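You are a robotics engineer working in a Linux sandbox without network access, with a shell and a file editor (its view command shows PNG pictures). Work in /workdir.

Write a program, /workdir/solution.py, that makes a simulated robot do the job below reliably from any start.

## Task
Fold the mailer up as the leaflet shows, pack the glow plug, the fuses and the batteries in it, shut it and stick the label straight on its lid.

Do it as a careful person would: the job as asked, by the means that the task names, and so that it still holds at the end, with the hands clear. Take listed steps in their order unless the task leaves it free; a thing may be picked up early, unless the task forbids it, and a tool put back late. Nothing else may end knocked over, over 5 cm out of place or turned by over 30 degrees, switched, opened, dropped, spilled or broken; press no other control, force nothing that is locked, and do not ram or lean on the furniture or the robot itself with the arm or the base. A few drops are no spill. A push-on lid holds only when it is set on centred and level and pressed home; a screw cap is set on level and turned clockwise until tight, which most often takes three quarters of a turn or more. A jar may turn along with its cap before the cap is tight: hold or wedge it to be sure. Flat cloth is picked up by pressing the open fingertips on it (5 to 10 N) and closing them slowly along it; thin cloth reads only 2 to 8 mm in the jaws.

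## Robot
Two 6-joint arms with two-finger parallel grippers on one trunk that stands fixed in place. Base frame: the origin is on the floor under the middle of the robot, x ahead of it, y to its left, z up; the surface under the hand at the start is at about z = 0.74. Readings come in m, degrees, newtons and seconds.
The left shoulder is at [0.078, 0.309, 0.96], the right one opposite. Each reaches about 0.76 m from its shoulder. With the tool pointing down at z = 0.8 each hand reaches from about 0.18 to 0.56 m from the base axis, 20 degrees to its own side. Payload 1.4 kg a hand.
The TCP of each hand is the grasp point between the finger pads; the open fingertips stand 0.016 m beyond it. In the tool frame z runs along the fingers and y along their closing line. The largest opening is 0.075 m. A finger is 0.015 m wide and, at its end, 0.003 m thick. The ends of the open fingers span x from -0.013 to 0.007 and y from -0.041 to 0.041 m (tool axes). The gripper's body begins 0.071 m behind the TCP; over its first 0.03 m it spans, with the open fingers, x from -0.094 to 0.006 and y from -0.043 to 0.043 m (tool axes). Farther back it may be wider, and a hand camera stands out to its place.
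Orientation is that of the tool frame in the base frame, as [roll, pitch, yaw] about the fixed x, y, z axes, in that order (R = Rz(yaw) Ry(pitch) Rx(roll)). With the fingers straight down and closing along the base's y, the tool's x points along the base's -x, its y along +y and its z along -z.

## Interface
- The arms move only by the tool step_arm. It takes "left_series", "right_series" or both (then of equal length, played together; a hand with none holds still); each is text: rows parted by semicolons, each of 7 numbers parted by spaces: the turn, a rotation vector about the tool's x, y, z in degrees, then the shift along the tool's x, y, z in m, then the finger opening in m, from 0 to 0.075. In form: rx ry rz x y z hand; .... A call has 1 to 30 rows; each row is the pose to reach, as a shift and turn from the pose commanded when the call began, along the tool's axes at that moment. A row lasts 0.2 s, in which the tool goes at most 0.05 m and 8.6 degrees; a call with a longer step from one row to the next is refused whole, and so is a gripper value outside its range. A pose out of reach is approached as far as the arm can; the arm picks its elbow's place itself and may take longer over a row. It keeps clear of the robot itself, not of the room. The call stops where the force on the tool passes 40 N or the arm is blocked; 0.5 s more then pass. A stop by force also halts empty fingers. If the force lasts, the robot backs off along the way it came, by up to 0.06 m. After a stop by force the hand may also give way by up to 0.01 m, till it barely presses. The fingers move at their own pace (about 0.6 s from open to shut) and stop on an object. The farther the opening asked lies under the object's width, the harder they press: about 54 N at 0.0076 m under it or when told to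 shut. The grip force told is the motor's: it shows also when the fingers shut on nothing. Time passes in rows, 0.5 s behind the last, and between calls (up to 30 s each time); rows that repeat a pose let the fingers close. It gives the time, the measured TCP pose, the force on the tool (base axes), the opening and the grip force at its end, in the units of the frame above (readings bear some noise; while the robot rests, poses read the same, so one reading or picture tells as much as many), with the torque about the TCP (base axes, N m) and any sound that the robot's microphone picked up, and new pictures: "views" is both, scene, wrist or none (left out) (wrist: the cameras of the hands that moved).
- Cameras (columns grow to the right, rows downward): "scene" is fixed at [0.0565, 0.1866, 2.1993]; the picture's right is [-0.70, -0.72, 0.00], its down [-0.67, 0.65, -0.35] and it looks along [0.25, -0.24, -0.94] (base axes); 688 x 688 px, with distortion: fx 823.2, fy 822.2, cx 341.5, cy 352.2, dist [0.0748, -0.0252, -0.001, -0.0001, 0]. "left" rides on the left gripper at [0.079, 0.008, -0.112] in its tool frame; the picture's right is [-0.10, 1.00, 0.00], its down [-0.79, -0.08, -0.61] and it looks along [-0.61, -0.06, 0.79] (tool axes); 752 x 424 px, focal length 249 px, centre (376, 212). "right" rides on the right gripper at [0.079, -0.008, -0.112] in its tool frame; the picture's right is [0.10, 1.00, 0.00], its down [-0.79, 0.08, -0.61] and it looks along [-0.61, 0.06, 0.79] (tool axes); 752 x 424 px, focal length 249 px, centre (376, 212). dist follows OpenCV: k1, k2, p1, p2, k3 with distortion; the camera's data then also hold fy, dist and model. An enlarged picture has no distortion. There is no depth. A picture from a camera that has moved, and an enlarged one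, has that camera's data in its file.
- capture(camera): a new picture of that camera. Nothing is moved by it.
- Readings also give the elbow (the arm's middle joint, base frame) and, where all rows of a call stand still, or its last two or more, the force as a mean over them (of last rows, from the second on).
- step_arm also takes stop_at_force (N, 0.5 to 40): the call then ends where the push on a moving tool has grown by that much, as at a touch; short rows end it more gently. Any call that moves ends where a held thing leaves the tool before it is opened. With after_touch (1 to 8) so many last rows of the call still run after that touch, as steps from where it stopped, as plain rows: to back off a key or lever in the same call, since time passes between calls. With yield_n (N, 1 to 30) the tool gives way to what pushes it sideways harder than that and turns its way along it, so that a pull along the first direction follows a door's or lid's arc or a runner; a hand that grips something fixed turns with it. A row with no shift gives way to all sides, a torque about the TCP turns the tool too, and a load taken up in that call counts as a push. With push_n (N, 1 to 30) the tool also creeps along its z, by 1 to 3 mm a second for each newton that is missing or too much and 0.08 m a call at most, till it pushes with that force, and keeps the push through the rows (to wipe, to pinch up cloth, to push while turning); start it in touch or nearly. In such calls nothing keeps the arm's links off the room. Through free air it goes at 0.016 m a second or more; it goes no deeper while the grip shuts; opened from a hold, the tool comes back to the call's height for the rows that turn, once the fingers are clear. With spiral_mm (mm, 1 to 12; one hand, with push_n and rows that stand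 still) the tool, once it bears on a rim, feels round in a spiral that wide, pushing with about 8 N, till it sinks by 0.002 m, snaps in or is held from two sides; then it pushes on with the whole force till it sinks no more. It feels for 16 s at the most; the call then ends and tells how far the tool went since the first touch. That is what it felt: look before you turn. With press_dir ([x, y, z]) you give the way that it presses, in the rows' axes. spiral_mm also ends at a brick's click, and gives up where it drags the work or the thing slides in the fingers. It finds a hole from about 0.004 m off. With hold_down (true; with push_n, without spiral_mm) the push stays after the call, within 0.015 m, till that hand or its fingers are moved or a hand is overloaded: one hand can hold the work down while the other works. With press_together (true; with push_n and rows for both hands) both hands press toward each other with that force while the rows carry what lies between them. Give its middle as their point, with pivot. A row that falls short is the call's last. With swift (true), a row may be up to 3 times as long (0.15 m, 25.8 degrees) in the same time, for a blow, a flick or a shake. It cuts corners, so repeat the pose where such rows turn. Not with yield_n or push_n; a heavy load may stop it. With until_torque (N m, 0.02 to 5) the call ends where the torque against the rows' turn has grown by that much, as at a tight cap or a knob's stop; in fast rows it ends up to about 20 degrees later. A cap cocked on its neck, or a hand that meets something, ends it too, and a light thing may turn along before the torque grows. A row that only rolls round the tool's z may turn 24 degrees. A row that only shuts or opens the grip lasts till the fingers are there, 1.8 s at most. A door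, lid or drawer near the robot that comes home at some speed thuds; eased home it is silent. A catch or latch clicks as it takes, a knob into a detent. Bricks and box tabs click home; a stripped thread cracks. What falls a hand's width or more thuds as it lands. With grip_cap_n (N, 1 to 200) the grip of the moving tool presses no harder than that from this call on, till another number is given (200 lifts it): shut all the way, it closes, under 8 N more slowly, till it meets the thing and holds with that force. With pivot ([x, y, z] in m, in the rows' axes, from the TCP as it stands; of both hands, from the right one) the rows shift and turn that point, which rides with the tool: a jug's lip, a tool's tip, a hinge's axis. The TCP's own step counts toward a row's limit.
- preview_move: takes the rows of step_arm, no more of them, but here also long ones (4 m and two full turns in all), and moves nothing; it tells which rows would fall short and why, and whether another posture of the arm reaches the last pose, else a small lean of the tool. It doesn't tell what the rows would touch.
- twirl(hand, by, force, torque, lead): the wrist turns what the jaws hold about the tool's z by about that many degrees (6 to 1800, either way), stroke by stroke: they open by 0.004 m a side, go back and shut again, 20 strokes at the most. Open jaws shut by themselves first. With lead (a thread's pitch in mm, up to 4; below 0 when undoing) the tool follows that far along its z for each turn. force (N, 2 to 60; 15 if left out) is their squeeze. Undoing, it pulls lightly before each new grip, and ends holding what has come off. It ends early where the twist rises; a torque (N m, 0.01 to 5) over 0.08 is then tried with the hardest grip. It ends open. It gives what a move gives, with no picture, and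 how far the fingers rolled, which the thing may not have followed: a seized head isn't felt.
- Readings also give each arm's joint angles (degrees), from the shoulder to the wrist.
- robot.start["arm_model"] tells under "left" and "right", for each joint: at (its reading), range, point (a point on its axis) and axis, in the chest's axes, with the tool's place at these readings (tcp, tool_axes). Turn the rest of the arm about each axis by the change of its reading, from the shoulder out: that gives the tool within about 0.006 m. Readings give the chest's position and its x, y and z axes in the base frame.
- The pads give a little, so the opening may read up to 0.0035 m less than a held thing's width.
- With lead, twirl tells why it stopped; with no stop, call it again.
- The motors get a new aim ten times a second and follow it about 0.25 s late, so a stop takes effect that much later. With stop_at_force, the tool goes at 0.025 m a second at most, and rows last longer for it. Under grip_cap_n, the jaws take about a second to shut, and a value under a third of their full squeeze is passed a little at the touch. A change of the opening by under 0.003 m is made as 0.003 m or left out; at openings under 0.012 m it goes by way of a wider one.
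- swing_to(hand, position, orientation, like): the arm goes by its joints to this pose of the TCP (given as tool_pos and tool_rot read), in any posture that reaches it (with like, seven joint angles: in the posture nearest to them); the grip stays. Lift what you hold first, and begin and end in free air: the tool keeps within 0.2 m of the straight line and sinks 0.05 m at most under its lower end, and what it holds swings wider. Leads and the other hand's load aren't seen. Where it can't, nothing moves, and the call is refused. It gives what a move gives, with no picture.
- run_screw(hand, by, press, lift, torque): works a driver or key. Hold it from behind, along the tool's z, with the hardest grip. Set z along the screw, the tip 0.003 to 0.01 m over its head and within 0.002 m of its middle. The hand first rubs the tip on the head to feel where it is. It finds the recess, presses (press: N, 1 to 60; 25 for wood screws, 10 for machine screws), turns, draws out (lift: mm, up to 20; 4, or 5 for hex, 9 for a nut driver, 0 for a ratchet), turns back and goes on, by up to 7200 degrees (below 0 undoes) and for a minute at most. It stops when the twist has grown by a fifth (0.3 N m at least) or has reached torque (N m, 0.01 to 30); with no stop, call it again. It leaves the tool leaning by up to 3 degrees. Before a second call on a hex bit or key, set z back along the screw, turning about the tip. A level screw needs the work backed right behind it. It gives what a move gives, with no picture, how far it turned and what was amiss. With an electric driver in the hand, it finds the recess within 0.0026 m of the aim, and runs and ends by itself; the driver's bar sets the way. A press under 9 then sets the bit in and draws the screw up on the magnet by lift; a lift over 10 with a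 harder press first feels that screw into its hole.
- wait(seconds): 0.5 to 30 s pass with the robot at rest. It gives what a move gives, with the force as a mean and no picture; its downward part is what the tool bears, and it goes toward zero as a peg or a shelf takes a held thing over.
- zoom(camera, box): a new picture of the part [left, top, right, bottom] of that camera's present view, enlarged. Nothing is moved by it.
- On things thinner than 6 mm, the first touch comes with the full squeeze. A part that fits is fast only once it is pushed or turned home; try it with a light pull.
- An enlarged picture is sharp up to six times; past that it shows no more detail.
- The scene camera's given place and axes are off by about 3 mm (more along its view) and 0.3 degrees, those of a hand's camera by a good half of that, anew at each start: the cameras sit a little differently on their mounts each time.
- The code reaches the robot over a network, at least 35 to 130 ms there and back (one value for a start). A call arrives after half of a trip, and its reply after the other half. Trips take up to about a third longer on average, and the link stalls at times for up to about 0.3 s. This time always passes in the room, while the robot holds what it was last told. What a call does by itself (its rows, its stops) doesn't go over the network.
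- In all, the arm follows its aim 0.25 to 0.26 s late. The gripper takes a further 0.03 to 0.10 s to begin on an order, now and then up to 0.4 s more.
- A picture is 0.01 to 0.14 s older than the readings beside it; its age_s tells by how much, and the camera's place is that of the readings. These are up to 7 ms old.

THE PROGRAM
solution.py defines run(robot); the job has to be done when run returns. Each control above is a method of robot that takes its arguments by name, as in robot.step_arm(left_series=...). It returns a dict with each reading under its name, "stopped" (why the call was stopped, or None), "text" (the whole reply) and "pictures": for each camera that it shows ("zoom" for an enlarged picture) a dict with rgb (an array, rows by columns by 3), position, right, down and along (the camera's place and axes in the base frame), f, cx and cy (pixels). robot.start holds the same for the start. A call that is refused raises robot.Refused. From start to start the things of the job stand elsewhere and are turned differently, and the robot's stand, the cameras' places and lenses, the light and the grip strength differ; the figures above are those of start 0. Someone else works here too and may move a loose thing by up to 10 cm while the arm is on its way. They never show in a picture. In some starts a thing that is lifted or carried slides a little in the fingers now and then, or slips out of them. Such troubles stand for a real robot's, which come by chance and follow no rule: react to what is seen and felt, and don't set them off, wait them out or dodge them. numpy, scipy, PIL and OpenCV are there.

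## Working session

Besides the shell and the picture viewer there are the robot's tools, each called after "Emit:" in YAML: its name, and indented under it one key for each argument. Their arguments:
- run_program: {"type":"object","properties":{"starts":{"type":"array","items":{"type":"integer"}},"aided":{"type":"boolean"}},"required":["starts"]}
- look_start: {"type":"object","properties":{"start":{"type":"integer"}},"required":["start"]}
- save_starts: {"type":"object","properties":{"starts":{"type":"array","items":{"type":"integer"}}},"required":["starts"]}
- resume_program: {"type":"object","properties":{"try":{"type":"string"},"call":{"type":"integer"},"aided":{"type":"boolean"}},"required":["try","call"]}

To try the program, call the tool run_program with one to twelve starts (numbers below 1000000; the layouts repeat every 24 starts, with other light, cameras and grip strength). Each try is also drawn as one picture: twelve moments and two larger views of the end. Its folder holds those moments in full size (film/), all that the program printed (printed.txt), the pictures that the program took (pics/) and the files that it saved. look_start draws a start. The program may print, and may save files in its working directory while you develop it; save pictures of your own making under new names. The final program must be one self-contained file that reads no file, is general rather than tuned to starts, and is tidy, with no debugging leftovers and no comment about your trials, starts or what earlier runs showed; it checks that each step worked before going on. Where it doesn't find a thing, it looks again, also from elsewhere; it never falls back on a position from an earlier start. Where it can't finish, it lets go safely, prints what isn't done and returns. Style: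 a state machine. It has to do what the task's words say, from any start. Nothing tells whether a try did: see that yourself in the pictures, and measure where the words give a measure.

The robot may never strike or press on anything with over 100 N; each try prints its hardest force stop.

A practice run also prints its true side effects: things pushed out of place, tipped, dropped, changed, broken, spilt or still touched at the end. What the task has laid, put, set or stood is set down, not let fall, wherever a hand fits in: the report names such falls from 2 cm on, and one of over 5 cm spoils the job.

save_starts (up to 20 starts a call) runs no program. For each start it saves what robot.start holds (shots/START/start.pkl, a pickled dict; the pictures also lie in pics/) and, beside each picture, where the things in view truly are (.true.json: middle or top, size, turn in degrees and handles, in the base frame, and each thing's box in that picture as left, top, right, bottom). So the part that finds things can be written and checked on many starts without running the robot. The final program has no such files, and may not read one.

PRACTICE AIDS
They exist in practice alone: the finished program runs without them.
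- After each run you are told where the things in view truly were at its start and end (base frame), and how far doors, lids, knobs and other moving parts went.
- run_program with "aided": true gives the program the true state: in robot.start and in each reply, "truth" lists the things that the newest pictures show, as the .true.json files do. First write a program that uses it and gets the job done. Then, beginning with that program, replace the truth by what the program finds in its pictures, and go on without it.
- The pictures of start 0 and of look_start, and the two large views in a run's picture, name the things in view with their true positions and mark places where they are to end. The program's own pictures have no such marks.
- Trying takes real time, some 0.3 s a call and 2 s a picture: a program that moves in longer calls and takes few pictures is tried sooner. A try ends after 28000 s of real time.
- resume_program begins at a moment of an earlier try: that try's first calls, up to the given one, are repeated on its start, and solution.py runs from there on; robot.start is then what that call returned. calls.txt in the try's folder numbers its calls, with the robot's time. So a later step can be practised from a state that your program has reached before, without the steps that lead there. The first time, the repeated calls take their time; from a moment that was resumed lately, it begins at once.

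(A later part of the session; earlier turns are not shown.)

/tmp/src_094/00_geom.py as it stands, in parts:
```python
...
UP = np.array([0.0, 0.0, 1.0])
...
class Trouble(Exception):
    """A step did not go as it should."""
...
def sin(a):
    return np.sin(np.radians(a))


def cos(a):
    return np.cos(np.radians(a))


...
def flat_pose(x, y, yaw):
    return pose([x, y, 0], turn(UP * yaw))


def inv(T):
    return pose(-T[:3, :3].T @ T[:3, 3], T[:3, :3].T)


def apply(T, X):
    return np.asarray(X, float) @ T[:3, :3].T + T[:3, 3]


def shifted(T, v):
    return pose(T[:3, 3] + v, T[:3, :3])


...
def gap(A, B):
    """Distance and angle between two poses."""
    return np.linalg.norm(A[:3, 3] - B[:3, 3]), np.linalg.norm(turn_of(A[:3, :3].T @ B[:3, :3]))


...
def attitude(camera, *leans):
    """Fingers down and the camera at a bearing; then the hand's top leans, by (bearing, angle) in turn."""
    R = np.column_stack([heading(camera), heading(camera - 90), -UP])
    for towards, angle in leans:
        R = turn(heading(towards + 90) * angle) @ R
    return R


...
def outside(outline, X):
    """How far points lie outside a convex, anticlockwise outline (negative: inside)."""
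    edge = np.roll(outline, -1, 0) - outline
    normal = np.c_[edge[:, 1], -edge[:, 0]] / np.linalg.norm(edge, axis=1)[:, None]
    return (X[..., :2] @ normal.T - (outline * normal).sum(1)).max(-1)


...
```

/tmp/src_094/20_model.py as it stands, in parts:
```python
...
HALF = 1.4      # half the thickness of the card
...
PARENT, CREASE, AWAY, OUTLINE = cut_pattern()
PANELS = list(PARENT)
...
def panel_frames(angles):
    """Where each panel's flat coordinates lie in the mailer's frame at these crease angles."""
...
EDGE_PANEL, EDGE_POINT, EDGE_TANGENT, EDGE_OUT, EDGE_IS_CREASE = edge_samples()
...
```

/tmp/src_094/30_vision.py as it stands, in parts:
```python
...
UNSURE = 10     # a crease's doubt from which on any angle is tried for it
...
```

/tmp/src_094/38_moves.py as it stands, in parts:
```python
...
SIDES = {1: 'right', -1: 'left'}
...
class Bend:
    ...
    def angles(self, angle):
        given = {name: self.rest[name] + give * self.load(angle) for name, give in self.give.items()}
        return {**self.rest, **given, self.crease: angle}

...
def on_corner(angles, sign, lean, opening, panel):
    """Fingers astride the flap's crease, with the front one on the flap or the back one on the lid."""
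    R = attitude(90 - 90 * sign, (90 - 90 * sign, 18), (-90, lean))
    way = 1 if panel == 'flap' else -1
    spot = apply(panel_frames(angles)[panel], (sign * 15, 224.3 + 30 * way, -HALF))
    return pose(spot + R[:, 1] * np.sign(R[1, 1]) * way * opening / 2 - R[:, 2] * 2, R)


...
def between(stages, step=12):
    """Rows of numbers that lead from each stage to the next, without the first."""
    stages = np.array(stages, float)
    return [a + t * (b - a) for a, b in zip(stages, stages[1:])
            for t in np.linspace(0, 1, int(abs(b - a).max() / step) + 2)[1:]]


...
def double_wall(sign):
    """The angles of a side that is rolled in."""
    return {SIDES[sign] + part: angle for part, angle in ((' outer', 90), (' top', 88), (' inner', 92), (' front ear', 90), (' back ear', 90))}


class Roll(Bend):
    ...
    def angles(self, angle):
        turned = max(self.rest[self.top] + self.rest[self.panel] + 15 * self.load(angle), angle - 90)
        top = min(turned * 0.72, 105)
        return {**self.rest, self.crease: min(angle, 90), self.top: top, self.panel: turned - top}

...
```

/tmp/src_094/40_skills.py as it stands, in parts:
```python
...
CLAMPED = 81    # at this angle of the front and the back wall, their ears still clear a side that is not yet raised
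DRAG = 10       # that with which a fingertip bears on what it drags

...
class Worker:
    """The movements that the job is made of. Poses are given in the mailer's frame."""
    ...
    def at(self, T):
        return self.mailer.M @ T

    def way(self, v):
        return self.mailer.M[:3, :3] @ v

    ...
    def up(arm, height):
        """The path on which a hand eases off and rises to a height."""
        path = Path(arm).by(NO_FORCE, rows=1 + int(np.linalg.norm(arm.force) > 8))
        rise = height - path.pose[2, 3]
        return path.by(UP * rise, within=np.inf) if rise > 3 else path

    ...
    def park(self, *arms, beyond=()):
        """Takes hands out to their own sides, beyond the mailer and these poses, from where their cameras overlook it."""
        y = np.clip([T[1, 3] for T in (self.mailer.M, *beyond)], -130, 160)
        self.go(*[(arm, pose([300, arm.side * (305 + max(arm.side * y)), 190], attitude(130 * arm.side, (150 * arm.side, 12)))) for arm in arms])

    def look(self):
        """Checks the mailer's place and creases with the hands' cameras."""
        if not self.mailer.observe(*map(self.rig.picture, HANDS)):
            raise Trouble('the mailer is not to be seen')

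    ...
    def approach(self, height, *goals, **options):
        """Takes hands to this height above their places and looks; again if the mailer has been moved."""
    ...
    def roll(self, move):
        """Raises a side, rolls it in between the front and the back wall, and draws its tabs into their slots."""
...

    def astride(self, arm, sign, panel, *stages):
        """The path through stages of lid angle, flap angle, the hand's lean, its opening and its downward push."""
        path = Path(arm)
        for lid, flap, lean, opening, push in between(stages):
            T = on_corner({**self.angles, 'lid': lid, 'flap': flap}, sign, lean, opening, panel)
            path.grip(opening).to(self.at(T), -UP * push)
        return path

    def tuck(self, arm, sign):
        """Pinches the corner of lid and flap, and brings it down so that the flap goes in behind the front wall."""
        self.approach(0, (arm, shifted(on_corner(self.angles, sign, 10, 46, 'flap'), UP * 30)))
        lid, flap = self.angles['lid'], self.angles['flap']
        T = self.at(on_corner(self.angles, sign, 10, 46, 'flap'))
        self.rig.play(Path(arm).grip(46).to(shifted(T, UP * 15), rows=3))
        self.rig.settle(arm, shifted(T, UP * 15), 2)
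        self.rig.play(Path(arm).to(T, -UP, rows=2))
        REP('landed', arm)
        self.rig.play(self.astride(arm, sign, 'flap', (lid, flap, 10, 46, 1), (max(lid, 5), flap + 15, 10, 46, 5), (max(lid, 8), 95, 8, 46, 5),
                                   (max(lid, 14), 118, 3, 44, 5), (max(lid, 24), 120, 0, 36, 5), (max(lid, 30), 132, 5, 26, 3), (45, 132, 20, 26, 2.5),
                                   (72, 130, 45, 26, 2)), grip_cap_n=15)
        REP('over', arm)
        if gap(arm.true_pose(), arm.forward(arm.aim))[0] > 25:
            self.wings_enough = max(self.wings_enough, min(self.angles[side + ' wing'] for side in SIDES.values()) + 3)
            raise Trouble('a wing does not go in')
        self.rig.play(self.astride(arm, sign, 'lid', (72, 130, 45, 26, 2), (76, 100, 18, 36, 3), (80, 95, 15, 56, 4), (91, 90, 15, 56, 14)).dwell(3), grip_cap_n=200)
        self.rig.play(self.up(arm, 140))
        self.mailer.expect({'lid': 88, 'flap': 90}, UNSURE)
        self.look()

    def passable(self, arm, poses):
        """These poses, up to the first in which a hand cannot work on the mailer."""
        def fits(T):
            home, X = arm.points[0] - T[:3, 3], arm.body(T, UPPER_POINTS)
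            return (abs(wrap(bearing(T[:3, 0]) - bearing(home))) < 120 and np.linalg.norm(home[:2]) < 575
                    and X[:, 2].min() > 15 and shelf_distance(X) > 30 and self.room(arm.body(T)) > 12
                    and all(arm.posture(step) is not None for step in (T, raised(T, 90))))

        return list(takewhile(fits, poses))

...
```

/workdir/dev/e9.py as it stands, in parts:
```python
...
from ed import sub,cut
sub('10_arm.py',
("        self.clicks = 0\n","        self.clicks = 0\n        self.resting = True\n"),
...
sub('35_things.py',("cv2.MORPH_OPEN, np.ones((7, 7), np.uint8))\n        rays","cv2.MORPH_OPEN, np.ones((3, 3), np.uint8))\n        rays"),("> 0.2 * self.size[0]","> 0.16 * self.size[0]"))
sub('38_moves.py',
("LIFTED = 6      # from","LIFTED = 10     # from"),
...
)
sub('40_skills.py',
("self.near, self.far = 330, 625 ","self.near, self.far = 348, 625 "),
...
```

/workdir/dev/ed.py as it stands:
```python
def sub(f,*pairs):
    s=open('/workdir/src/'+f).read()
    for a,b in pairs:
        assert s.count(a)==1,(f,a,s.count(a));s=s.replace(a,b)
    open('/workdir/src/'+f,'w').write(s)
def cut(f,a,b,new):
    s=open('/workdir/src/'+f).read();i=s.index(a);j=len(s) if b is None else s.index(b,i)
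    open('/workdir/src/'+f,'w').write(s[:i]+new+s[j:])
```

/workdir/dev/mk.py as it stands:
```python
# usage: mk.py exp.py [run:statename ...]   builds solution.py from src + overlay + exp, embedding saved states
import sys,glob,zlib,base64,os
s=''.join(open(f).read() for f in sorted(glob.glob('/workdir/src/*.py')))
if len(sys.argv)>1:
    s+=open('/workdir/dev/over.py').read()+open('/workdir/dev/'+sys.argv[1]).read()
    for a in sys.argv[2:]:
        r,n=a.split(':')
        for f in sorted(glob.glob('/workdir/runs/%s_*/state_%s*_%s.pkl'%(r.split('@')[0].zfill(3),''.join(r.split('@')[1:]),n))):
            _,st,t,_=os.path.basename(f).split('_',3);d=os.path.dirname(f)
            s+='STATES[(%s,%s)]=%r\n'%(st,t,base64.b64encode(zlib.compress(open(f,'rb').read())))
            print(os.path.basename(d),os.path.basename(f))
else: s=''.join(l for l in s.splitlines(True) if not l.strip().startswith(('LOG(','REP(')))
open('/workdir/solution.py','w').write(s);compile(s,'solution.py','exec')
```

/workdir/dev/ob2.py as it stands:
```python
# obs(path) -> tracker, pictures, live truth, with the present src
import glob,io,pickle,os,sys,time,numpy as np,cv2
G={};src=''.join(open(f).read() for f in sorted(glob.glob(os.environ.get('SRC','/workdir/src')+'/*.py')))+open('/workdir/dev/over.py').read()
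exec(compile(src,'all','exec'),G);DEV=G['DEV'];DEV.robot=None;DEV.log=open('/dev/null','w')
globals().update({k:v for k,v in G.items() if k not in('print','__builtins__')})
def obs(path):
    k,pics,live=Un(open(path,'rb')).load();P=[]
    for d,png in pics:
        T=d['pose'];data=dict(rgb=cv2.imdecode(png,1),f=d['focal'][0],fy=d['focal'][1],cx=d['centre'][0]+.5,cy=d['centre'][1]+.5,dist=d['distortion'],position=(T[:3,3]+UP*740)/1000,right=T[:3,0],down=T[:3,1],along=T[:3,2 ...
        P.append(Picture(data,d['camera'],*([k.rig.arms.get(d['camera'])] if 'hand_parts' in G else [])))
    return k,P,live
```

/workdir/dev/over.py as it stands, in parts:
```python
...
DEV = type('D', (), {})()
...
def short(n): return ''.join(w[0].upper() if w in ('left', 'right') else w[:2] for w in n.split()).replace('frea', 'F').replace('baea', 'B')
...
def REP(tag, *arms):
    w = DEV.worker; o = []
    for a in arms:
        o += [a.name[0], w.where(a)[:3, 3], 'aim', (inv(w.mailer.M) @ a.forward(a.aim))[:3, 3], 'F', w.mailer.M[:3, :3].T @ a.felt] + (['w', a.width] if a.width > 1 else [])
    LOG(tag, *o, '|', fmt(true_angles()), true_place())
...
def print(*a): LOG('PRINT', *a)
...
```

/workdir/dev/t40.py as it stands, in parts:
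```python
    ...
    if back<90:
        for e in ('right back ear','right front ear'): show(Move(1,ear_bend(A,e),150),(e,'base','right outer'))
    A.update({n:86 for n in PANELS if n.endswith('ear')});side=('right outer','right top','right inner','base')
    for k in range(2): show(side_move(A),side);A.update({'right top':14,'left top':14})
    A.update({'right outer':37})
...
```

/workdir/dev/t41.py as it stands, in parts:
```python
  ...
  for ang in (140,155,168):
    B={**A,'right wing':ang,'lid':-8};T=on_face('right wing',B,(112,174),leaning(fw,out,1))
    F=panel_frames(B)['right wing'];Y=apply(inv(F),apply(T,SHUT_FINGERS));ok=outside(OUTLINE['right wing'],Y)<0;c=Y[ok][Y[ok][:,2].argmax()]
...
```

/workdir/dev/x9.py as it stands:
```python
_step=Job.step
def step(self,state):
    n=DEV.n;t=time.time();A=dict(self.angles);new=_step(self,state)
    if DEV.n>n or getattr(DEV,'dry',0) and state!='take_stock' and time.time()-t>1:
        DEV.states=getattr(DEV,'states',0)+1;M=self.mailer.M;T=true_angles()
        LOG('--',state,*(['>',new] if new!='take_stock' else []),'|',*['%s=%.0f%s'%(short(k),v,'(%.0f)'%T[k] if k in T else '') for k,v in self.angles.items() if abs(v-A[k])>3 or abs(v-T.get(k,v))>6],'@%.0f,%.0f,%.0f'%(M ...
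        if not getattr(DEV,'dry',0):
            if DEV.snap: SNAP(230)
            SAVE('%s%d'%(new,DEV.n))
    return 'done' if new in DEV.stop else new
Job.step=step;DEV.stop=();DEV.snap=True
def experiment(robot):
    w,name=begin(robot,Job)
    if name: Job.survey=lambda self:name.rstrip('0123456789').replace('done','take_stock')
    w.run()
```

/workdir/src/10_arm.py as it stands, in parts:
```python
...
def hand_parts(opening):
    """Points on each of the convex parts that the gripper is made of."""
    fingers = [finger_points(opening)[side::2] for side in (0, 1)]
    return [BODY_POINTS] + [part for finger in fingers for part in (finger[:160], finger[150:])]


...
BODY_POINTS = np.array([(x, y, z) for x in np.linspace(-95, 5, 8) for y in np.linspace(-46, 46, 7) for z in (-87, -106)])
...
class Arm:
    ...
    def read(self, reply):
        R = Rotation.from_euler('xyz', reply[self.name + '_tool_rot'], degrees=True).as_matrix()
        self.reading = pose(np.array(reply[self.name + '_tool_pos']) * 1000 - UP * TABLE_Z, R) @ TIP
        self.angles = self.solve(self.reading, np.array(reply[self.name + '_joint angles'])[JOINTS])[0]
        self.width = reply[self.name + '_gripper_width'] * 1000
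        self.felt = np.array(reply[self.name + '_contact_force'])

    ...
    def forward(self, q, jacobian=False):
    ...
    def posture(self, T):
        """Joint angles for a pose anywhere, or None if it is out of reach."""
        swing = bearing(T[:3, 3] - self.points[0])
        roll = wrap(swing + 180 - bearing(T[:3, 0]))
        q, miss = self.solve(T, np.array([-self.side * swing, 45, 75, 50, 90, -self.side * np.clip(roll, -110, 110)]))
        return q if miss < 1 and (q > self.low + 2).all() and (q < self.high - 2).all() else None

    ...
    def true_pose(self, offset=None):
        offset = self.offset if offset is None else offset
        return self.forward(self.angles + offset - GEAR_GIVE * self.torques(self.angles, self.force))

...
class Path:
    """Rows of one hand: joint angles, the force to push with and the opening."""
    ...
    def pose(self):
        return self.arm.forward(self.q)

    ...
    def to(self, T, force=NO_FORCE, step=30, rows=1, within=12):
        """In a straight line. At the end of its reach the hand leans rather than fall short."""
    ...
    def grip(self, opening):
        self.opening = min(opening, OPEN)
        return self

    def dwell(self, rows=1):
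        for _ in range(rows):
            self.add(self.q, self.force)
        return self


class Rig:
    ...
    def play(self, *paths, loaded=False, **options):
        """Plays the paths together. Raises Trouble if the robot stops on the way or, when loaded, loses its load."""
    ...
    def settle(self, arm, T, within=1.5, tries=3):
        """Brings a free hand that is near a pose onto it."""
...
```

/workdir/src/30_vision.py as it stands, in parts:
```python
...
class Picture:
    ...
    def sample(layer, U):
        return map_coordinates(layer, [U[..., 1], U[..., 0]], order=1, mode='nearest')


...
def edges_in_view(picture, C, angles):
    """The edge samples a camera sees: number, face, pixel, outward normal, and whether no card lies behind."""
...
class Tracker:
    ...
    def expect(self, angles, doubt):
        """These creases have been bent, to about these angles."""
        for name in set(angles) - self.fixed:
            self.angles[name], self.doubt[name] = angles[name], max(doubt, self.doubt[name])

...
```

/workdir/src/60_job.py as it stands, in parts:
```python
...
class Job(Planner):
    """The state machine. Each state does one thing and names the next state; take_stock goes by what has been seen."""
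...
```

View /workdir/dev/a.png

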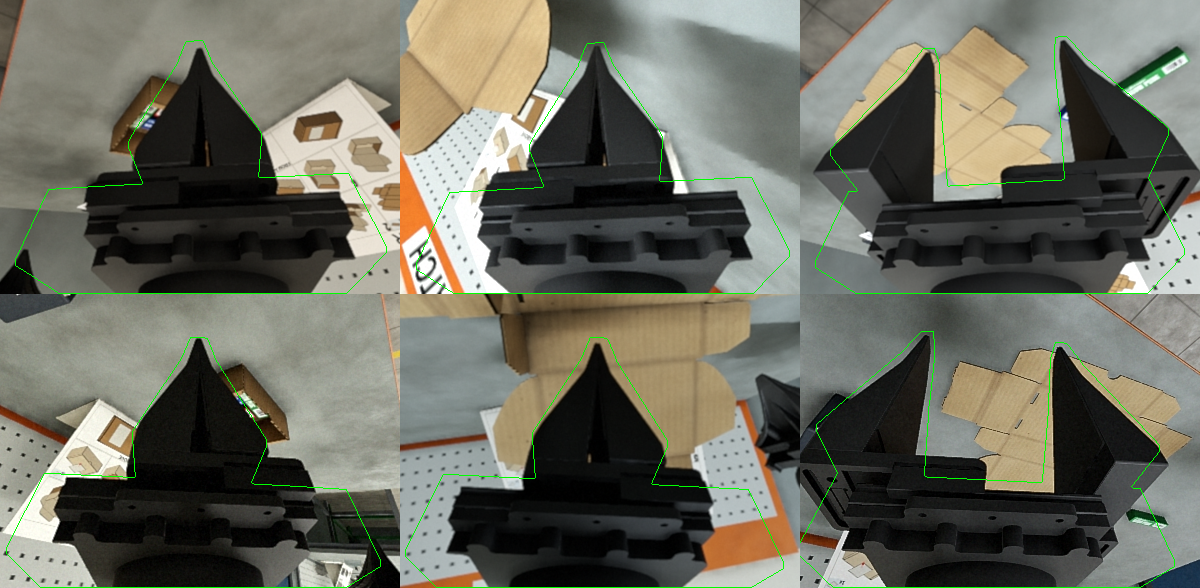

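```bash
cd /workdir && cat > /tmp/e.py <<'E'
import sys; sys.path.insert(0,'dev')
from ed import *
sub('10_arm.py',("return [BODY_POINTS] + [part","return [BODY_POINTS * [1, 0.8, 1]] + [part"))
E
python3 /tmp/e.py; cat > /tmp/a.py <<'E'
exec(open('/workdir/dev/ob2.py').read())
k,P,l=obs('runs/094_start114/obs/088.pkl')
Z={n:0.0 for n in PANELS[1:]}
walls={**Z,'front':70,'back':60,'flap':20}
ears={**walls,**{n:85 for n in Z if 'ear' in n}}
half={**ears,'left outer':35,'left top':20,'right outer':35,'right top':20}
box={**ears,**double_wall(1),**double_wall(-1),'front':90,'back':90,'flap':30}
wings={**box,'left wing':98,'right wing':98}
S=[('flat0',Z,(405,40,0)),('flat180',Z,(405,40,180)),('flat-90',Z,(420,0,-90)),('walls0',walls,(405,40,0)),('walls180',walls,(405,40,180)),('ears',ears,(410,80,-90)),('half',half,(410,80,-90)),('box',box,(424,-5,-90)),('wings',wings,(424,-5,-90)),('shut',{**wings,'lid':90,'flap':88},(424,-5,-90))]
names=[n for n in PANELS if not n.startswith('left') and 'top' not in n]
print(' '*24,*['%4s'%short(n) for n in names])
for nm,A,pl in S:
  M=flat_pose(*pl)
  for cam,lean,dx in ((130,12,0),(150,12,0),(165,12,0),(95,12,0)):
    cnt=np.zeros(len(PANELS),int);ok=True
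    for p in P:
        arm=k.rig.arms[p.camera];mount=inv(arm.reading)@p.pose
        T=pose([300+dx,arm.side*(305+arm.side*np.clip(pl[1],-130,160)),190],attitude(cam*arm.side,(150*arm.side,lean)))
        ok&=arm.posture(T) is not None
        seen,faces,U,N,rim=edges_in_view(p,inv(M)@T@mount,A)
        v=p.sample(p.own_hand,U)<.5
        cnt+=np.bincount(EDGE_PANEL[seen[v]],minlength=len(PANELS))
    print('%-9s %3d %d %4d    '%(nm,cam,ok,cnt.sum()),*['%4d'%(min(cnt[PANELS.index(n)],cnt[PANELS.index(n.replace('right','left'))])) for n in names])
E
python3 /tmp/a.py
```

```text
                           ba   fr   ba   li   fl   RF   RB  Rou  Rin  Rwi
flat0     130 1  648       60   45    6   11  110    0    0    0    0   30
flat0     150 1  872      120   79   10   15  114   36   37   32    0   41
flat0     165 1 1068      120   84   12   13  107   70   70   60   93   49
flat0      95 1  671       60   28    5    7   57   12   12    0   77   31
flat180   130 1  652       60   45    6   11  114    0    0    0    0   30
flat180   150 1  875      120   78   10   15  114   37   36   32    0   45
flat180   165 1 1067      120   84   12   13  107   70   70   60   93   48
flat180    95 1  668       60   28    4    7   57   12   12    0   77   31
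flat-90   130 1  649       60   84    0    6   38   70    5   30   91   29
flat-90   150 1  736      120   84    8    2    0   70   38   48   80   21
flat-90   165 1  955      120   84   12   10   36   70   70   60   96   46
flat-90    95 1  593       45    0   10   16  114    0   53   19   53   76
walls0    130 1  532       20   61   55    8   13    0    0    0    0    0
walls0    150 1  818       41  110  100   12   86    2   37   16    0   38
walls0    165 1 1026       53  122  102   13  109   35   70   33   61   50
walls0     95 1  497       15   44   36    5   38    0    0    0   77    0
walls180  130 1  532       20   61   56    8   12    0    0    0    0    0
walls180  150 1  804       40  109  100   12   85    2   36   16    0   28
walls180  165 1 1027       56  122  102   13  107   35   70   33   61   50
walls180   95 1  494       15   43   36    5   38    0    0    0   77    0
ears      130 1  443       56    0    0    0    0   82    0   25   83    0
ears      150 1  772      110    0   82    2    0   85   65   36   73   24
ears      165 1 1093      108   89   88   16   56   84   83   45  100   52
ears       95 1  596       35    0   59   10  111    7   56   15   53   55
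half      130 1  373       56    0    0    0    0   82    0   17   57    0
half      150 1  759      110    0   82    2    0   85   65   24   78   24
half      165 1  970      108   89   88   16   56   84   83   31   53   52
half       95 1  554       35    0   59   10  111    7   56    3   43   55
box       130 1  336        6  174    0    0    0    4    0   39   17    0
box       150 1  654       16  174    6    2   15   18    1   61   55   33
box       165 1  899       15  174    8   16  114   19    7   75   55   71
box        95 1  295        0    0    6   10   15    0    4   40    9   50
wings     130 1  346        6  174    0    0    0    4    0   39   17    5
wings     150 1  700       16  174    4    0   15   18    1   60   55   61
wings     165 1  943       15  174    6   12  114   19    7   74   55  101
wings      95 1  317        0    0    4    6   15    0    4   39    9   68
shut      130 1  422        2  174    0   12   80    4    0   39   13    3
shut      150 1  710        2  174    2   80   80   18    0   61   31   24
shut      165 1  790        2  174    4   98   80   19    6   75   30   28
shut       95 1  276        0    0    4   86    0    0    4   40    3   19
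```

```bash
cd /workdir && cat > /tmp/e.py <<'E'
import sys; sys.path.insert(0,'dev')
from ed import *
sub('40_skills.py',("attitude(130 * arm.side, (150 * arm.side, 12))","attitude(165 * arm.side, (150 * arm.side, 12))"))
E
python3 /tmp/e.py; cat dev/x9.py > dev/x20.py; cat >> dev/x20.py <<'E'
_astride=Worker.astride
def astride(self,*a):
    p=_astride(self,*a)
    if getattr(DEV,'tracing',1): DEV.trace=(0,1)
    return p
Worker.astride=astride
_shut=Job.shut_lid
def shut_lid(self):
    _shut(self);return 'done'
Job.shut_lid=shut_lid
E
ls runs/094_start94/state_*993*; python3 dev/mk.py x20.py 94@94:take_stock993
```

```text
runs/094_start94/state_94_13430_take_stock993.pkl
runs/094_start94/state_94_9934_take_stock735.pkl
094_start94 state_94_13430_take_stock993.pkl
```

Emit:
resume_program:
  try: "094_start94"
  call: 993
  aided: true

```text
start 94: the program ran to its end; ended at 1396 s after 51 calls; force stops 0; side effects: none; picture: runs/098_start94/film.png
truly, at the start (base frame, m): mailer middle [0.377, -0.014, 0.741], turned -98.0 degrees; glow plug middle [0.358, 0.307, 0.749], turned 74.0 degrees; mailer inside top [0.381, -0.014, 0.743], turned -98.0 degrees; fuses middle [0.653, 0.159, 0.748], turned 16.0 degrees; batteries middle [0.53, 0.198, 0.748], turned 45.0 degrees; label middle [0.433, -0.455, 0.815], turned -56.0 degrees; mailer right front ear middle [0.277, -0.115, 0.741], turned to -0.0 degrees (shut 90.0, open 0.0); mailer front wall middle [0.292, -0.001, 0.741], turned to 0.0 degrees (shut 90.0, open 0.0); mailer right outer wall middle [0.359, -0.135, 0.741], turned to -0.0 degrees (shut 90.0, open 0.0); mailer right wall top middle [0.354, -0.167, 0.741], turned to 0.0 degrees (shut 90.0, open 0.0); mailer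 right inner wall middle [0.349, -0.198, 0.741], turned to 0.0 degrees (shut 90.0, open 0.0); mailer right back ear middle [0.443, -0.14, 0.741], turned to 0.0 degrees (shut 90.0, open 0.0); mailer left front ear middle [0.31, 0.112, 0.741], turned to -0.0 degrees (shut 90.0, open 0.0); mailer back wall middle [0.462, -0.026, 0.741], turned to -0.0 degrees (shut 90.0, open 0.0); mailer left outer wall middle [0.395, 0.107, 0.741], turned to -0.0 degrees (shut 90.0, open 0.0); mailer left wall top middle [0.399, 0.139, 0.741], turned to 0.0 degrees (shut 90.0, open 0.0)
truly, at the end (base frame, m): mailer middle [0.439, 0.006, 0.741], turned -86.0 degrees; label middle [0.433, -0.455, 0.815], turned -56.0 degrees; mailer left wall top middle [0.432, 0.096, 0.8], turned to 81.1 degrees (shut 90.0, open 0.0); mailer left lid wing middle [0.434, 0.085, 0.776], turned to 98.1 degrees (shut 90.0, open 0.0); mailer left front ear middle [0.4, 0.094, 0.769], turned to 89.5 degrees (shut 90.0, open 0.0); mailer left inner wall middle [0.432, 0.093, 0.772], turned to 98.1 degrees (shut 90.0, open 0.0); mailer left outer wall middle [0.432, 0.1, 0.771], turned to 89.6 degrees (shut 90.0, open 0.0); mailer lid middle [0.439, 0.006, 0.797], turned to 91.5 degrees (shut 90.0, open 0.0); mailer front wall middle [0.382, 0.002, 0.77], turned to 89.3 degrees (shut 90.0, open 0.0); mailer tuck flap middle [0.385, 0.002, 0.769], turned to 88.0 degrees (shut 90.0, open 0.0); mailer right wall top middle [0.446, -0.084, 0.8], turned to 82.1 degrees (shut 90.0, open 0.0); mailer back wall middle [0.495, 0.011, 0.771], turned to 90.9 degrees (shut 90.0, open 0.0); mailer right inner wall middle [0.445, -0.08, 0.772], turned to 97.2 degrees (shut 90.0, open 0.0); mailer right outer wall middle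 [0.446, -0.087, 0.771], turned to 89.6 degrees (shut 90.0, open 0.0); leaflet middle [0.761, -0.181, 0.873], turned -111.0 degrees; label feeder middle [0.467, -0.432, 0.777], turned -56.0 degrees
truly, parts that move: mailer right front ear turns from 90 (shut) to 0 (open) degrees: -0 at the start, -1.1 to 143.6 on the way, 89.5 at the end; mailer front wall turns from 90 (shut) to 0 (open) degrees: 0 at the start, 0 to 134.8 on the way, 89.3 at the end; mailer right outer wall turns from 90 (shut) to 0 (open) degrees: -0 at the start, -0.1 to 90.4 on the way, 89.6 at the end; mailer right wall top turns from 90 (shut) to 0 (open) degrees: 0 at the start, 0 to 99.5 on the way, 82.1 at the end; mailer right inner wall turns from 90 (shut) to 0 (open) degrees: 0 at the start, -1.6 to 101.3 on the way, 97.2 at the end; mailer right back ear turns from 90 (shut) to 0 (open) degrees: 0 at the start, 0 to 140.5 on the way, 89.5 at the end; mailer left front ear turns from 90 (shut) to 0 (open) degrees: -0 at the start, -1.1 to 158.4 on the way, 89.5 at the end; mailer back wall turns from 90 (shut) to 0 (open) degrees: -0 at the start, -0 to 131.5 on the way, 90.9 at the end
```

```bash
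cd /workdir && sed -E 's/ (R|L)(F|B|ou|to|in|wi)=[0-9-]+//g; s/ (fr|ba)=[0-9]+//g; s/  */ /g' runs/098_start94/log.txt | cut -c1-170
```

```text
1345.8 resumed (94, 13430) take_stock993
1350.7 see83 lr ok 422/48 d2,0,1(81)(98)
1359.0 landed r [ 17.5 54.3 190.8] aim [ 15.6 57.3 193.5] F [-3.8 5.1 1.5] w 46.2 | fl=58 @429,8,-86 t0
1359.0 !card -1 row 9 r:flap 20
1360.2 r1 r [ 16.6 44. 183.3] aim [ 15.6 48.5 188.8] F [-2.2 4.8 2.4] w 46.2 | li=5 fl=64 @429,8,-86 t0
1360.9 r2 r [ 16.9 32.4 172.7] aim [ 15.6 40.7 183.4] F [-3.6 4.4 3. ] w 46.2 | li=9 fl=79 @429,8,-86 t0
1361.7 r3 r [ 16. 31.1 169.8] aim [ 15.6 37.8 178.3] F [-2.5 5.4 4.2] w 46.2 | li=9 fl=84 @429,8,-86 t0
1362.4 r4 r [ 16.2 29.3 166.4] aim [ 15.6 35.7 173. ] F [-0.7 1.2 4.8] w 46.2 | li=10 fl=87 @429,8,-86 t0
1363.2 r5 r [ 18. 28.6 163.7] aim [ 15.6 34.3 167.7] F [0. 0.7 5. ] w 46.2 | li=11 fl=90 @429,8,-86 t0
1363.9 r6 r [ 18.9 26.3 157.8] aim [ 15.6 30.7 158.5] F [ 2.8 -5.7 3.1] w 46.2 | li=13 fl=98 @429,8,-86 t0
1364.7 r7 r [ 18.8 24. 152.4] aim [ 15.6 28.7 149.9] F [ 2.9 -6.5 3.6] w 43.4 | li=14 fl=106 @429,8,-86 t0
1366.0 r8 r [ 17.2 3.4 133.8] aim [ 15.6 11.3 138.1] F [-2. 3.8 3.6] w 36.3 | li=22 fl=116 @429,8,-86 t0
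1367.2 r9 r [ 17.6 -2.6 131.3] aim [ 15.6 7.4 133.6] F [-2.7 3.5 4.5] w 31.9 | li=28 fl=116 @429,8,-86 t0
1368.0 r10 r [ 17.7 -6. 128.4] aim [ 15.6 4. 129.4] F [-1.8 3.8 4.4] w 31.9 | li=30 fl=116 @429,8,-86 t0
1369.3 r11 r [ 17.6 -11. 124.7] aim [ 15.6 -0.3 125.6] F [-2.1 2.6 3.6] w 29.1 | li=36 fl=116 @430,8,-86 t0
1370.4 r12 r [ 17.4 -16.3 119.6] aim [ 15.6 -4.6 121.9] F [-2. 1.6 3.9] w 27.9 | li=42 fl=116 @432,9,-85 t0
1371.2 r13 r [ 17.3 -20.2 115.5] aim [ 15.6 -8.4 117.6] F [-2.4 1.6 3.6] w 26.7 | li=45 fl=116 @432,9,-85 t0
1371.9 r14 r [ 17.8 -23.4 110.3] aim [ 15.6 -12.2 113.4] F [-1.4 1.2 5.5] w 26.7 | li=49 fl=116 @432,9,-85 t0
1372.7 r15 r [ 16.6 -25.7 103. ] aim [ 15.6 -16.1 107.6] F [-1.8 1.2 2.8] w 26.4 | li=55 fl=114 @436,10,-85 t0
1373.4 r16 r [ 16.3 -27.7 96.3] aim [ 15.6 -20.1 101.8] F [-1.7 2.1 1.5] w 26.4 | li=60 fl=112 @438,10,-85 t0
1374.2 r17 r [ 16.3 -30.9 89.4] aim [ 15.6 -23. 95.5] F [-2.4 1.6 2.2] w 26.4 | li=64 fl=111 @438,10,-85 t0
1375.0 r18 r [ 16.6 -33.8 82.9] aim [ 15.6 -25.9 89.1] F [-1.9 1.6 1. ] w 26.4 | li=69 fl=110 @438,10,-85 t0
1375.7 r19 r [ 16.9 -36. 76.2] aim [ 15.6 -27.8 82.4] F [ 0.6 -1.9 4.1] w 26.4 | li=72 fl=106 @439,10,-85 t0
1377.0 STOPPED stopped in row 1 (right hand): the held thing left the tool; the commanded pose is now the measured one
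1377.8 r20 r [ 16.9 -36.5 69.1] aim [ 15.6 -29.8 75.6] F [-0.8 0.8 4.1] w 25.7 | li=77 fl=100 @443,10,-85 t0
1377.8 over r [ 16.9 -36.5 69.1] aim [ 15.6 -29.8 75.6] F [-0.8 0.8 4.1] w 25.7 | li=77 fl=100 @443,10,-85 t0
1378.9 r1 r [ 17.1 -33.2 70.9] aim [ 15.6 -30.9 76.1] F [ 0.7 0.1 -1.6] w 29.8 | li=77 fl=100 @443,10,-85 t0
1379.6 r2 r [ 17.7 -33.6 70.6] aim [ 15.6 -32.1 76.7] F [-0.3 0.7 -1.6] w 29.8 | li=77 fl=100 @443,10,-85 t0
1380.9 r3 r [ 19.7 -38. 69.7] aim [ 15.6 -33.6 76.5] F [ 2.1 -1.4 0.8] w 32.9 | li=77 fl=100 @443,10,-85 t0
1381.7 r4 r [ 19.1 -37.4 70.5] aim [ 15.6 -35.1 76.3] F [ 2.1 -1.9 1.1] w 32.9 | li=77 fl=100 @443,10,-85 t0
1382.9 r5 r [ 19.1 -39.3 70.9] aim [ 15.6 -36.5 76.3] F [ 1.7 -2.8 1.4] w 36.0 | li=77 fl=100 @443,10,-85 t0
1383.7 r6 r [ 18.2 -38.2 71.5] aim [ 15.6 -37.9 76.4] F [ 2.1 -2.2 1.3] w 36.0 | li=78 fl=100 @443,10,-85 t0
1385.0 r7 r [ 17.1 -43.7 69.4] aim [ 15.6 -43.5 72.8] F [ 2.6 -2.2 2.4] w 46.2 | li=78 fl=100 @443,10,-85 t0
1385.7 r8 r [ 17. -47.8 65.9] aim [ 15.6 -49. 69.4] F [ 3. -1. 2.2] w 56.1 | li=79 fl=99 @442,10,-85 t0
1386.7 r9 r [ 21.1 -56.3 49.1] aim [ 15.6 -50.5 54.2] F [ 0.8 -1.6 18.6] w 56.1 | li=92 fl=88 @439,6,-86 t0
1387.4 r10 r [ 21.5 -56.1 48.8] aim [ 15.6 -50.5 54.2] F [ 1.2 -1.8 18.2] w 56.1 | li=92 fl=88 @439,6,-86 t0
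1388.2 r11 r [ 21.5 -55.9 48.8] aim [ 15.6 -50.5 54.2] F [ 0.6 -2.9 17.7] w 56.1 | li=92 fl=88 @439,6,-86 t0
1388.9 r12 r [ 21.5 -55.9 48.8] aim [ 15.6 -50.5 54.2] F [ 1.2 -2.3 17.2] w 56.1 | li=92 fl=88 @439,6,-86 t0
1392.9 see84 lr ok 456/26 d6,-2,-0 fl=87(88)(82)(81)(98)
1392.9 -- shut_lid > done | li=89(92) fl=87(88)(81)(98) @439,-1,-87 @439,6,-86 t0 c1044
1392.9 PRINT Not done: peeling the label off
1392.9 PRINT Not done: laying the label on the lid
1392.9 PRINT Not done: sticking the label down straight
```

```bash
cd /workdir && sed -n 1,75p src/20_model.py; cat > /tmp/a.py <<'E'
exec(open('/workdir/dev/ob2.py').read())
Z={n:0.0 for n in PANELS[1:]}
for wing in (88,92,98,102):
  o=[]
  for fl in range(100,161,5):
    A={**Z,'back':90,'flap':fl,'right wing':wing};F=panel_frames(A)
    P=OUTLINE['right wing'];X=np.vstack([np.linspace(a,b,30) for a,b in zip(P,np.roll(P,-1,0))]);X=apply(inv(F['flap'])@F['right wing'],np.c_[X,np.zeros(len(X))])
    X=X[X[:,1]>232]
    o.append(round(float(np.hypot(np.maximum(outside(OUTLINE['flap'],X),0),X[:,2]).min()),1))
  print(wing,o)
E
python3 /tmp/a.py
```

```text
# ---------------------------------------------------------------- the mailer's shape

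HALF = 1.4      # half the thickness of the card


def quarter(x, y, r, first):
    return [(x + r * cos(a), y + r * sin(a)) for a in first + np.linspace(0, 90, 5)]


def cut_pattern():
    """For each panel: its parent, a point on its crease, the way away from the crease, and its outline."""
    flap = [(-77.7, 224.3), (77.7, 224.3)] + quarter(55.7, 255, 22, 0) + quarter(-55.7, 255, 22, 90)
    ear = [(90, 60), (138.5, 60), (142.5, 64), (142.5, 97), (118, 111), (90, 113)]
    wing = [(82, 117), (95, 120.3), (105, 127.3), (115, 139), (131.5, 163.5), (131.5, 201), (82, 218)]
    inner = [(158, -54), (214.7, -51), (214.7, 51), (158, 54)]
    panels = {'base': (None, (0, 0), (0, 1), rectangle(-93.2, 93.2, -56.6, 56.6)),
              'front': ('base', (0, -56.6), (0, -1), rectangle(-90, 90, -114.8, -56.6)),
              'back': ('base', (0, 56.6), (0, 1), rectangle(-90, 90, 56.6, 114.8)),
              'lid': ('back', (0, 114.8), (0, 1), rectangle(-82, 82, 114.8, 224.3)),
              'flap': ('lid', (0, 224.3), (0, 1), flap)}
    for s, side in ((1, 'right '), (-1, 'left ')):
        def mirrored(outline, t=1):
            return (np.array(outline) * (s, t))[::s * t]
        panels[side + 'front ear'] = ('front', (s * 90, 0), (s, 0), mirrored(ear, -1))
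        panels[side + 'back ear'] = ('back', (s * 90, 0), (s, 0), mirrored(ear))
        panels[side + 'outer'] = ('base', (s * 93.2, 0), (s, 0), mirrored(rectangle(93.2, 151.2, -58.2, 58.2)))
        panels[side + 'top'] = (side + 'outer', (s * 151.2, 0), (s, 0), mirrored(rectangle(151.2, 158, -55, 55)))
        panels[side + 'inner'] = (side + 'top', (s * 158, 0), (s, 0), mirrored(inner))
        panels[side + 'wing'] = ('lid', (s * 82, 0), (s, 0), mirrored(wing))
    return ({n: p[0] for n, p in panels.items()}, {n: np.r_[p[1], 0.0] for n, p in panels.items()},
            {n: np.r_[p[2], 0.0] for n, p in panels.items()}, {n: np.array(p[3], float) for n, p in panels.items()})


PARENT, CREASE, AWAY, OUTLINE = cut_pattern()
PANELS = list(PARENT)
SLOTS = [rectangle(x - 2.2, x + 2.2, y - 12, y + 12) for x in (-86.2, 86.2) for y in (-30, 30)]


def panel_frames(angles):
    """Where each panel's flat coordinates lie in the mailer's frame at these crease angles."""
    frames = {'base': pose(UP * HALF)}
    for name in PANELS[1:]:
        away = AWAY[name]
        R = turn(np.array([away[1], -away[0], 0]) * angles[name])
        frames[name] = frames[PARENT[name]] @ pose(CREASE[name] - R @ CREASE[name], R)
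    return frames


def edge_samples(spacing=4):
    """Points along all cut edges and creases: panel number, place, tangent, outward normal, is a crease."""
    samples = []
    loops = [(name, OUTLINE[name], 1) for name in PANELS] + [('base', slot, -1) for slot in SLOTS]
    for name, outline, sign in loops:
        joined = [other for other in PANELS if PARENT[other] == name or PARENT[name] == other]
        for a, b in zip(outline, np.roll(outline, -1, 0)):
            along = unit(b - a)
            out = sign * np.array([along[1], -along[0]])
            n = max(1, int(np.linalg.norm(b - a) / spacing))
            for p in a + np.outer((np.arange(n) + 0.5) / n, b - a):
                notch = name == 'front' and abs(p[0]) < 12 and p[1] < -114
                tab = name.endswith('inner') and abs(p[0]) > 214 and 18 < abs(p[1]) < 42
                beyond = [other for other in joined if outside(OUTLINE[other], p + out / 2) < 0]
                if not notch and beyond in ([], [PARENT[name]]):
                    samples.append([PANELS.index(name), *(p + out * 3 * tab), 0, *along, 0, *out, 0, len(beyond)])
    samples = np.array(samples)
    return samples[:, 0].astype(int), samples[:, 1:4], samples[:, 4:7], samples[:, 7:10], samples[:, 10] > 0


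EDGE_PANEL, EDGE_POINT, EDGE_TANGENT, EDGE_OUT, EDGE_IS_CREASE = edge_samples()


def card_met(frames, eye, X, skip=None):
    """For rays from the eye through points X: how far along (1 at X) each first meets card, and which panel."""
    depth, which = np.full(len(X), np.inf), np.full(len(X), -1)
88 [8.6, 8.0, 7.4, 5.9, 5.2, 4.9, 4.7, 4.6, 4.6, 4.5, 4.5, 4.4, 4.5]
92 [8.4, 7.7, 6.4, 4.3, 3.4, 3.7, 3.8, 4.0, 4.0, 4.1, 4.1, 4.2, 4.2]
98 [8.1, 7.4, 5.5, 2.3, 0.6, 1.6, 2.3, 2.8, 3.2, 3.4, 3.6, 3.8, 3.9]
102 [7.9, 7.2, 5.5, 1.8, 0.1, 0.4, 1.4, 2.0, 2.6, 2.9, 3.2, 3.4, 3.6]
```

```bash
cd /workdir && cat > /tmp/e.py <<'E'
import sys; sys.path.insert(0,'dev')
from ed import *
sub('38_moves.py',("(sign * 15, 224.3 + 30 * way, -HALF)","(sign * 15, 227.3 + 30 * way, -HALF)"))
cut('40_skills.py',"    def astride(","    def passable(",'''    def astride(self, arm, sign, panel, *stages):
        """The path through stages of lid angle, flap angle, the hand's lean, its opening, and its push along the lid and down."""
        path = Path(arm)
        for lid, flap, lean, opening, along, down in between(stages):
            T = on_corner({**self.angles, 'lid': lid, 'flap': flap}, sign, lean, opening, panel)
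            path.grip(opening).to(self.at(T), self.way([0, sin(lid), -cos(lid)]) * along - UP * down)
        return path

    def tuck(self, arm, sign):
        """Pinches the corner of lid and flap, and brings it down so that the flap goes in behind the front wall."""
        self.approach(0, (arm, shifted(on_corner(self.angles, sign, 10, 50, 'flap'), UP * 30)))
        lid, flap = self.angles['lid'], self.angles['flap']
        T = self.at(on_corner(self.angles, sign, 10, 50, 'flap'))
        self.rig.play(Path(arm).grip(50).to(shifted(T, UP * 15), rows=3))
        self.rig.settle(arm, shifted(T, UP * 15), 2)
        self.rig.play(Path(arm).to(T, -UP, rows=2))
        REP('landed', arm)
        low = 69, FLAP_STOP, 38, 39, 3.5, 1
        self.rig.play(self.astride(arm, sign, 'flap', (lid, flap, 10, 50, 1, 0), (max(lid, 5), flap + 15, 10, 50, 5, 0), (max(lid, 8), 95, 8, 50, 6, 0),
                                   (max(lid, 14), FLAP_STOP, 3, 44, 7, 0), (max(lid, 24), FLAP_STOP, 0, 39, 7, 0), (45, FLAP_STOP, 15, 39, 5, 1), low),
                      grip_cap_n=15)
        REP('over', arm)
        if gap(arm.true_pose(), arm.forward(arm.aim))[0] > 25:
            self.wings_enough = max(self.wings_enough, min(self.angles[side + ' wing'] for side in SIDES.values()) + 3)
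            raise Trouble('a wing does not go in')
        self.rig.play(self.astride(arm, sign, 'lid', low, (76, 100, 18, 44, 0, 3), (80, 95, 15, 58, 0, 4), (91, 90, 15, 58, 0, 14)).dwell(3), grip_cap_n=200)
        self.rig.play(self.up(arm, 140))
        self.mailer.expect({'lid': 88, 'flap': 90}, UNSURE)
        self.look()

''')
sub('40_skills.py',("DRAG = 10 ","FLAP_STOP = 116     # at this angle the flap meets the folded wings\nDRAG = 10 "))
E
python3 /tmp/e.py; sed -i 's/getattr(DEV,.tracing.,1)/getattr(DEV,"tracing",0)/' dev/x20.py
for s in 94 95 96 97 98 99 100; do echo -n "$s: "; grep -E -- '-- fold_flap \|' runs/094_start$s/log.txt | tail -1 | grep -oE 'c[0-9]+$'; done
```

```text
94: c993
95: c834
96: c926
97: c1230
98: c982
99: c807
100: c859
```

```bash
cd /workdir && python3 dev/mk.py x20.py 94@94:take_stock993 94@95:take_stock834 94@98:take_stock982 94@100:take_stock859 94@96:take_stock926
```

```text
094_start94 state_94_13430_take_stock993.pkl
094_start95 state_95_11990_take_stock834.pkl
094_start98 state_98_13758_take_stock982.pkl
094_start100 state_100_12640_take_stock859.pkl
094_start96 state_96_13308_take_stock926.pkl
```

Emit:
resume_program:
  try: "094_start94"
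  call: 993
  aided: true

```text
start 94: the program ran to its end; ended at 1371 s after 17 calls; force stops 0; side effects: none; picture: runs/099_start94/film.png
truly, at the start (base frame, m): mailer middle [0.377, -0.014, 0.741], turned -98.0 degrees; glow plug middle [0.358, 0.307, 0.749], turned 74.0 degrees; mailer inside top [0.381, -0.014, 0.743], turned -98.0 degrees; fuses middle [0.653, 0.159, 0.748], turned 16.0 degrees; batteries middle [0.53, 0.198, 0.748], turned 45.0 degrees; label middle [0.433, -0.455, 0.815], turned -56.0 degrees; mailer right front ear middle [0.277, -0.115, 0.741], turned to -0.0 degrees (shut 90.0, open 0.0); mailer front wall middle [0.292, -0.001, 0.741], turned to 0.0 degrees (shut 90.0, open 0.0); mailer right outer wall middle [0.359, -0.135, 0.741], turned to -0.0 degrees (shut 90.0, open 0.0); mailer right wall top middle [0.354, -0.167, 0.741], turned to 0.0 degrees (shut 90.0, open 0.0); mailer right inner wall middle [0.349, -0.198, 0.741], turned to 0.0 degrees (shut 90.0, open 0.0); mailer right back ear middle [0.443, -0.14, 0.741], turned to 0.0 degrees (shut 90.0, open 0.0); mailer left front ear middle [0.31, 0.112, 0.741], turned to -0.0 degrees (shut 90.0, open 0.0); mailer back wall middle [0.462, -0.026, 0.741], turned to -0.0 degrees (shut 90.0, open 0.0); mailer left outer wall middle [0.395, 0.107, 0.741], turned to -0.0 degrees (shut 90.0, open 0.0); mailer left wall top middle [0.399, 0.139, 0.741], turned to 0.0 degrees (shut 90.0, open 0.0)
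truly, at the end (base frame, m): mailer middle [0.434, 0.008, 0.741], turned -88.0 degrees; glow plug middle [0.402, 0.01, 0.752], turned -89.0 degrees; mailer inside top [0.438, 0.008, 0.743], turned -88.0 degrees; fuses middle [0.445, 0.041, 0.751], turned 3.0 degrees; batteries middle [0.446, -0.018, 0.751], turned 2.0 degrees; label middle [0.433, -0.455, 0.815], turned -56.0 degrees; mailer left lid wing middle [0.431, 0.087, 0.82], turned to 98.2 degrees (shut 90.0, open 0.0); mailer tuck flap middle [0.382, 0.006, 0.864], turned to 57.6 degrees (shut 90.0, open 0.0); mailer left wall top middle [0.431, 0.098, 0.8], turned to 81.1 degrees (shut 90.0, open 0.0); mailer left front ear middle [0.4, 0.097, 0.769], turned to 89.5 degrees (shut 90.0, open 0.0); mailer left inner wall middle [0.431, 0.094, 0.772], turned to 98.1 degrees (shut 90.0, open 0.0); mailer left outer wall middle [0.431, 0.101, 0.771], turned to 89.6 degrees (shut 90.0, open 0.0); mailer lid middle [0.448, 0.008, 0.835], turned to 48.0 degrees (shut 90.0, open 0.0); mailer right lid wing middle [0.436, -0.07, 0.82], turned to 102.3 degrees (shut 90.0, open 0.0); mailer front wall middle [0.378, 0.006, 0.77], turned to 90.9 degrees (shut 90.0, open 0.0); mailer right wall top middle [0.437, -0.082, 0.8], turned to 82.1 degrees (shut 90.0, open 0.0)
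truly, parts that move: mailer right front ear turns from 90 (shut) to 0 (open) degrees: -0 at the start, -0 to -0 on the way, -0 at the end; mailer front wall turns from 90 (shut) to 0 (open) degrees: 0 at the start, 0 to 91.3 on the way, 90.9 at the end; mailer right outer wall turns from 90 (shut) to 0 (open) degrees: -0 at the start, -0 to -0 on the way, -0 at the end; mailer right wall top turns from 90 (shut) to 0 (open) degrees: 0 at the start, 0 to 82.1 on the way, 82.1 at the end; mailer right inner wall turns from 90 (shut) to 0 (open) degrees: 0 at the start, 0 to 0 on the way, 0 at the end; mailer right back ear turns from 90 (shut) to 0 (open) degrees: 0 at the start, 0 to 0 on the way, 0 at the end; mailer left front ear turns from 90 (shut) to 0 (open) degrees: -0 at the start, -0 to 89.5 on the way, 89.5 at the end; mailer back wall turns from 90 (shut) to 0 (open) degrees: -0 at the start, -0 to 89.3 on the way, 89.3 at the end
```

Emit:
resume_program:
  try: "094_start95"
  call: 834
  aided: true

```text
start 95: the program ran to its end; ended at 1239 s after 21 calls; force stops 0; side effects: none; picture: runs/100_start95/film.png
truly, at the start (base frame, m): mailer middle [0.461, -0.016, 0.741], turned -80.0 degrees; glow plug middle [0.603, 0.339, 0.749], turned 98.0 degrees; mailer inside top [0.465, -0.015, 0.743], turned -80.0 degrees; fuses middle [0.688, 0.2, 0.748], turned -101.0 degrees; batteries middle [0.609, 0.213, 0.748], turned -153.0 degrees; label middle [0.613, -0.315, 0.815], turned -99.0 degrees; mailer left inner wall middle [0.43, 0.168, 0.741], turned to 0.0 degrees (shut 90.0, open 0.0); mailer right front ear middle [0.397, -0.143, 0.741], turned to -0.0 degrees (shut 90.0, open 0.0); mailer left wall top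 middle [0.435, 0.137, 0.741], turned to 0.0 degrees (shut 90.0, open 0.0); mailer left front ear middle [0.359, 0.083, 0.741], turned to -0.0 degrees (shut 90.0, open 0.0); mailer front wall middle [0.377, -0.03, 0.741], turned to 0.0 degrees (shut 90.0, open 0.0); mailer left outer wall middle [0.441, 0.105, 0.741], turned to -0.0 degrees (shut 90.0, open 0.0); mailer right outer wall middle [0.481, -0.137, 0.741], turned to -0.0 degrees (shut 90.0, open 0.0); mailer right wall top middle [0.487, -0.169, 0.741], turned to 0.0 degrees (shut 90.0, open 0.0); mailer right inner wall middle [0.492, -0.2, 0.741], turned to 0.0 degrees (shut 90.0, open 0.0); mailer left back ear middle [0.525, 0.111, 0.741], turned to 0.0 degrees (shut 90.0, open 0.0)
truly, at the end (base frame, m): mailer middle [0.427, 0.003, 0.741], turned -87.0 degrees; glow plug middle [0.398, 0.004, 0.752], turned 96.0 degrees; mailer inside top [0.431, 0.003, 0.743], turned -87.0 degrees; fuses middle [0.438, 0.036, 0.751], turned -177.0 degrees; batteries middle [0.439, -0.018, 0.751], turned -178.0 degrees; label middle [0.613, -0.315, 0.815], turned -99.0 degrees; mailer tuck flap middle [0.374, 0.0, 0.864], turned to 57.2 degrees (shut 90.0, open 0.0); mailer left lid wing middle [0.422, 0.082, 0.82], turned to 96.4 degrees (shut 90.0, open 0.0); mailer left wall top middle [0.423, 0.093, 0.8], turned to 82.0 degrees (shut 90.0, open 0.0); mailer left inner wall middle [0.423, 0.089, 0.772], turned to 97.2 degrees (shut 90.0, open 0.0); mailer left outer wall middle [0.423, 0.096, 0.771], turned to 89.6 degrees (shut 90.0, open 0.0); mailer left front ear middle [0.392, 0.091, 0.769], turned to 89.5 degrees (shut 90.0, open 0.0); mailer lid middle [0.44, 0.003, 0.835], turned to 48.1 degrees (shut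 90.0, open 0.0); mailer right lid wing middle [0.43, -0.076, 0.82], turned to 99.9 degrees (shut 90.0, open 0.0); mailer front wall middle [0.371, 0.0, 0.77], turned to 90.9 degrees (shut 90.0, open 0.0); mailer right wall top middle [0.431, -0.087, 0.8], turned to 79.9 degrees (shut 90.0, open 0.0)
truly, parts that move: mailer left inner wall turns from 90 (shut) to 0 (open) degrees: 0 at the start, -1.2 to 105.2 on the way, 97.2 at the end; mailer right front ear turns from 90 (shut) to 0 (open) degrees: -0 at the start, -1.9 to 157.1 on the way, 89.5 at the end; mailer left wall top turns from 90 (shut) to 0 (open) degrees: 0 at the start, 0 to 99.2 on the way, 82 at the end; mailer left front ear turns from 90 (shut) to 0 (open) degrees: -0 at the start, -1.9 to 161.2 on the way, 89.5 at the end; mailer front wall turns from 90 (shut) to 0 (open) degrees: 0 at the start, 0 to 135.4 on the way, 90.9 at the end; mailer left outer wall turns from 90 (shut) to 0 (open) degrees: -0 at the start, -0 to 90.5 on the way, 89.6 at the end; mailer right outer wall turns from 90 (shut) to 0 (open) degrees: -0 at the start, -0 to 90.4 on the way, 89.6 at the end; mailer right wall top turns from 90 (shut) to 0 (open) degrees: 0 at the start, 0 to 99.5 on the way, 79.9 at the end
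```

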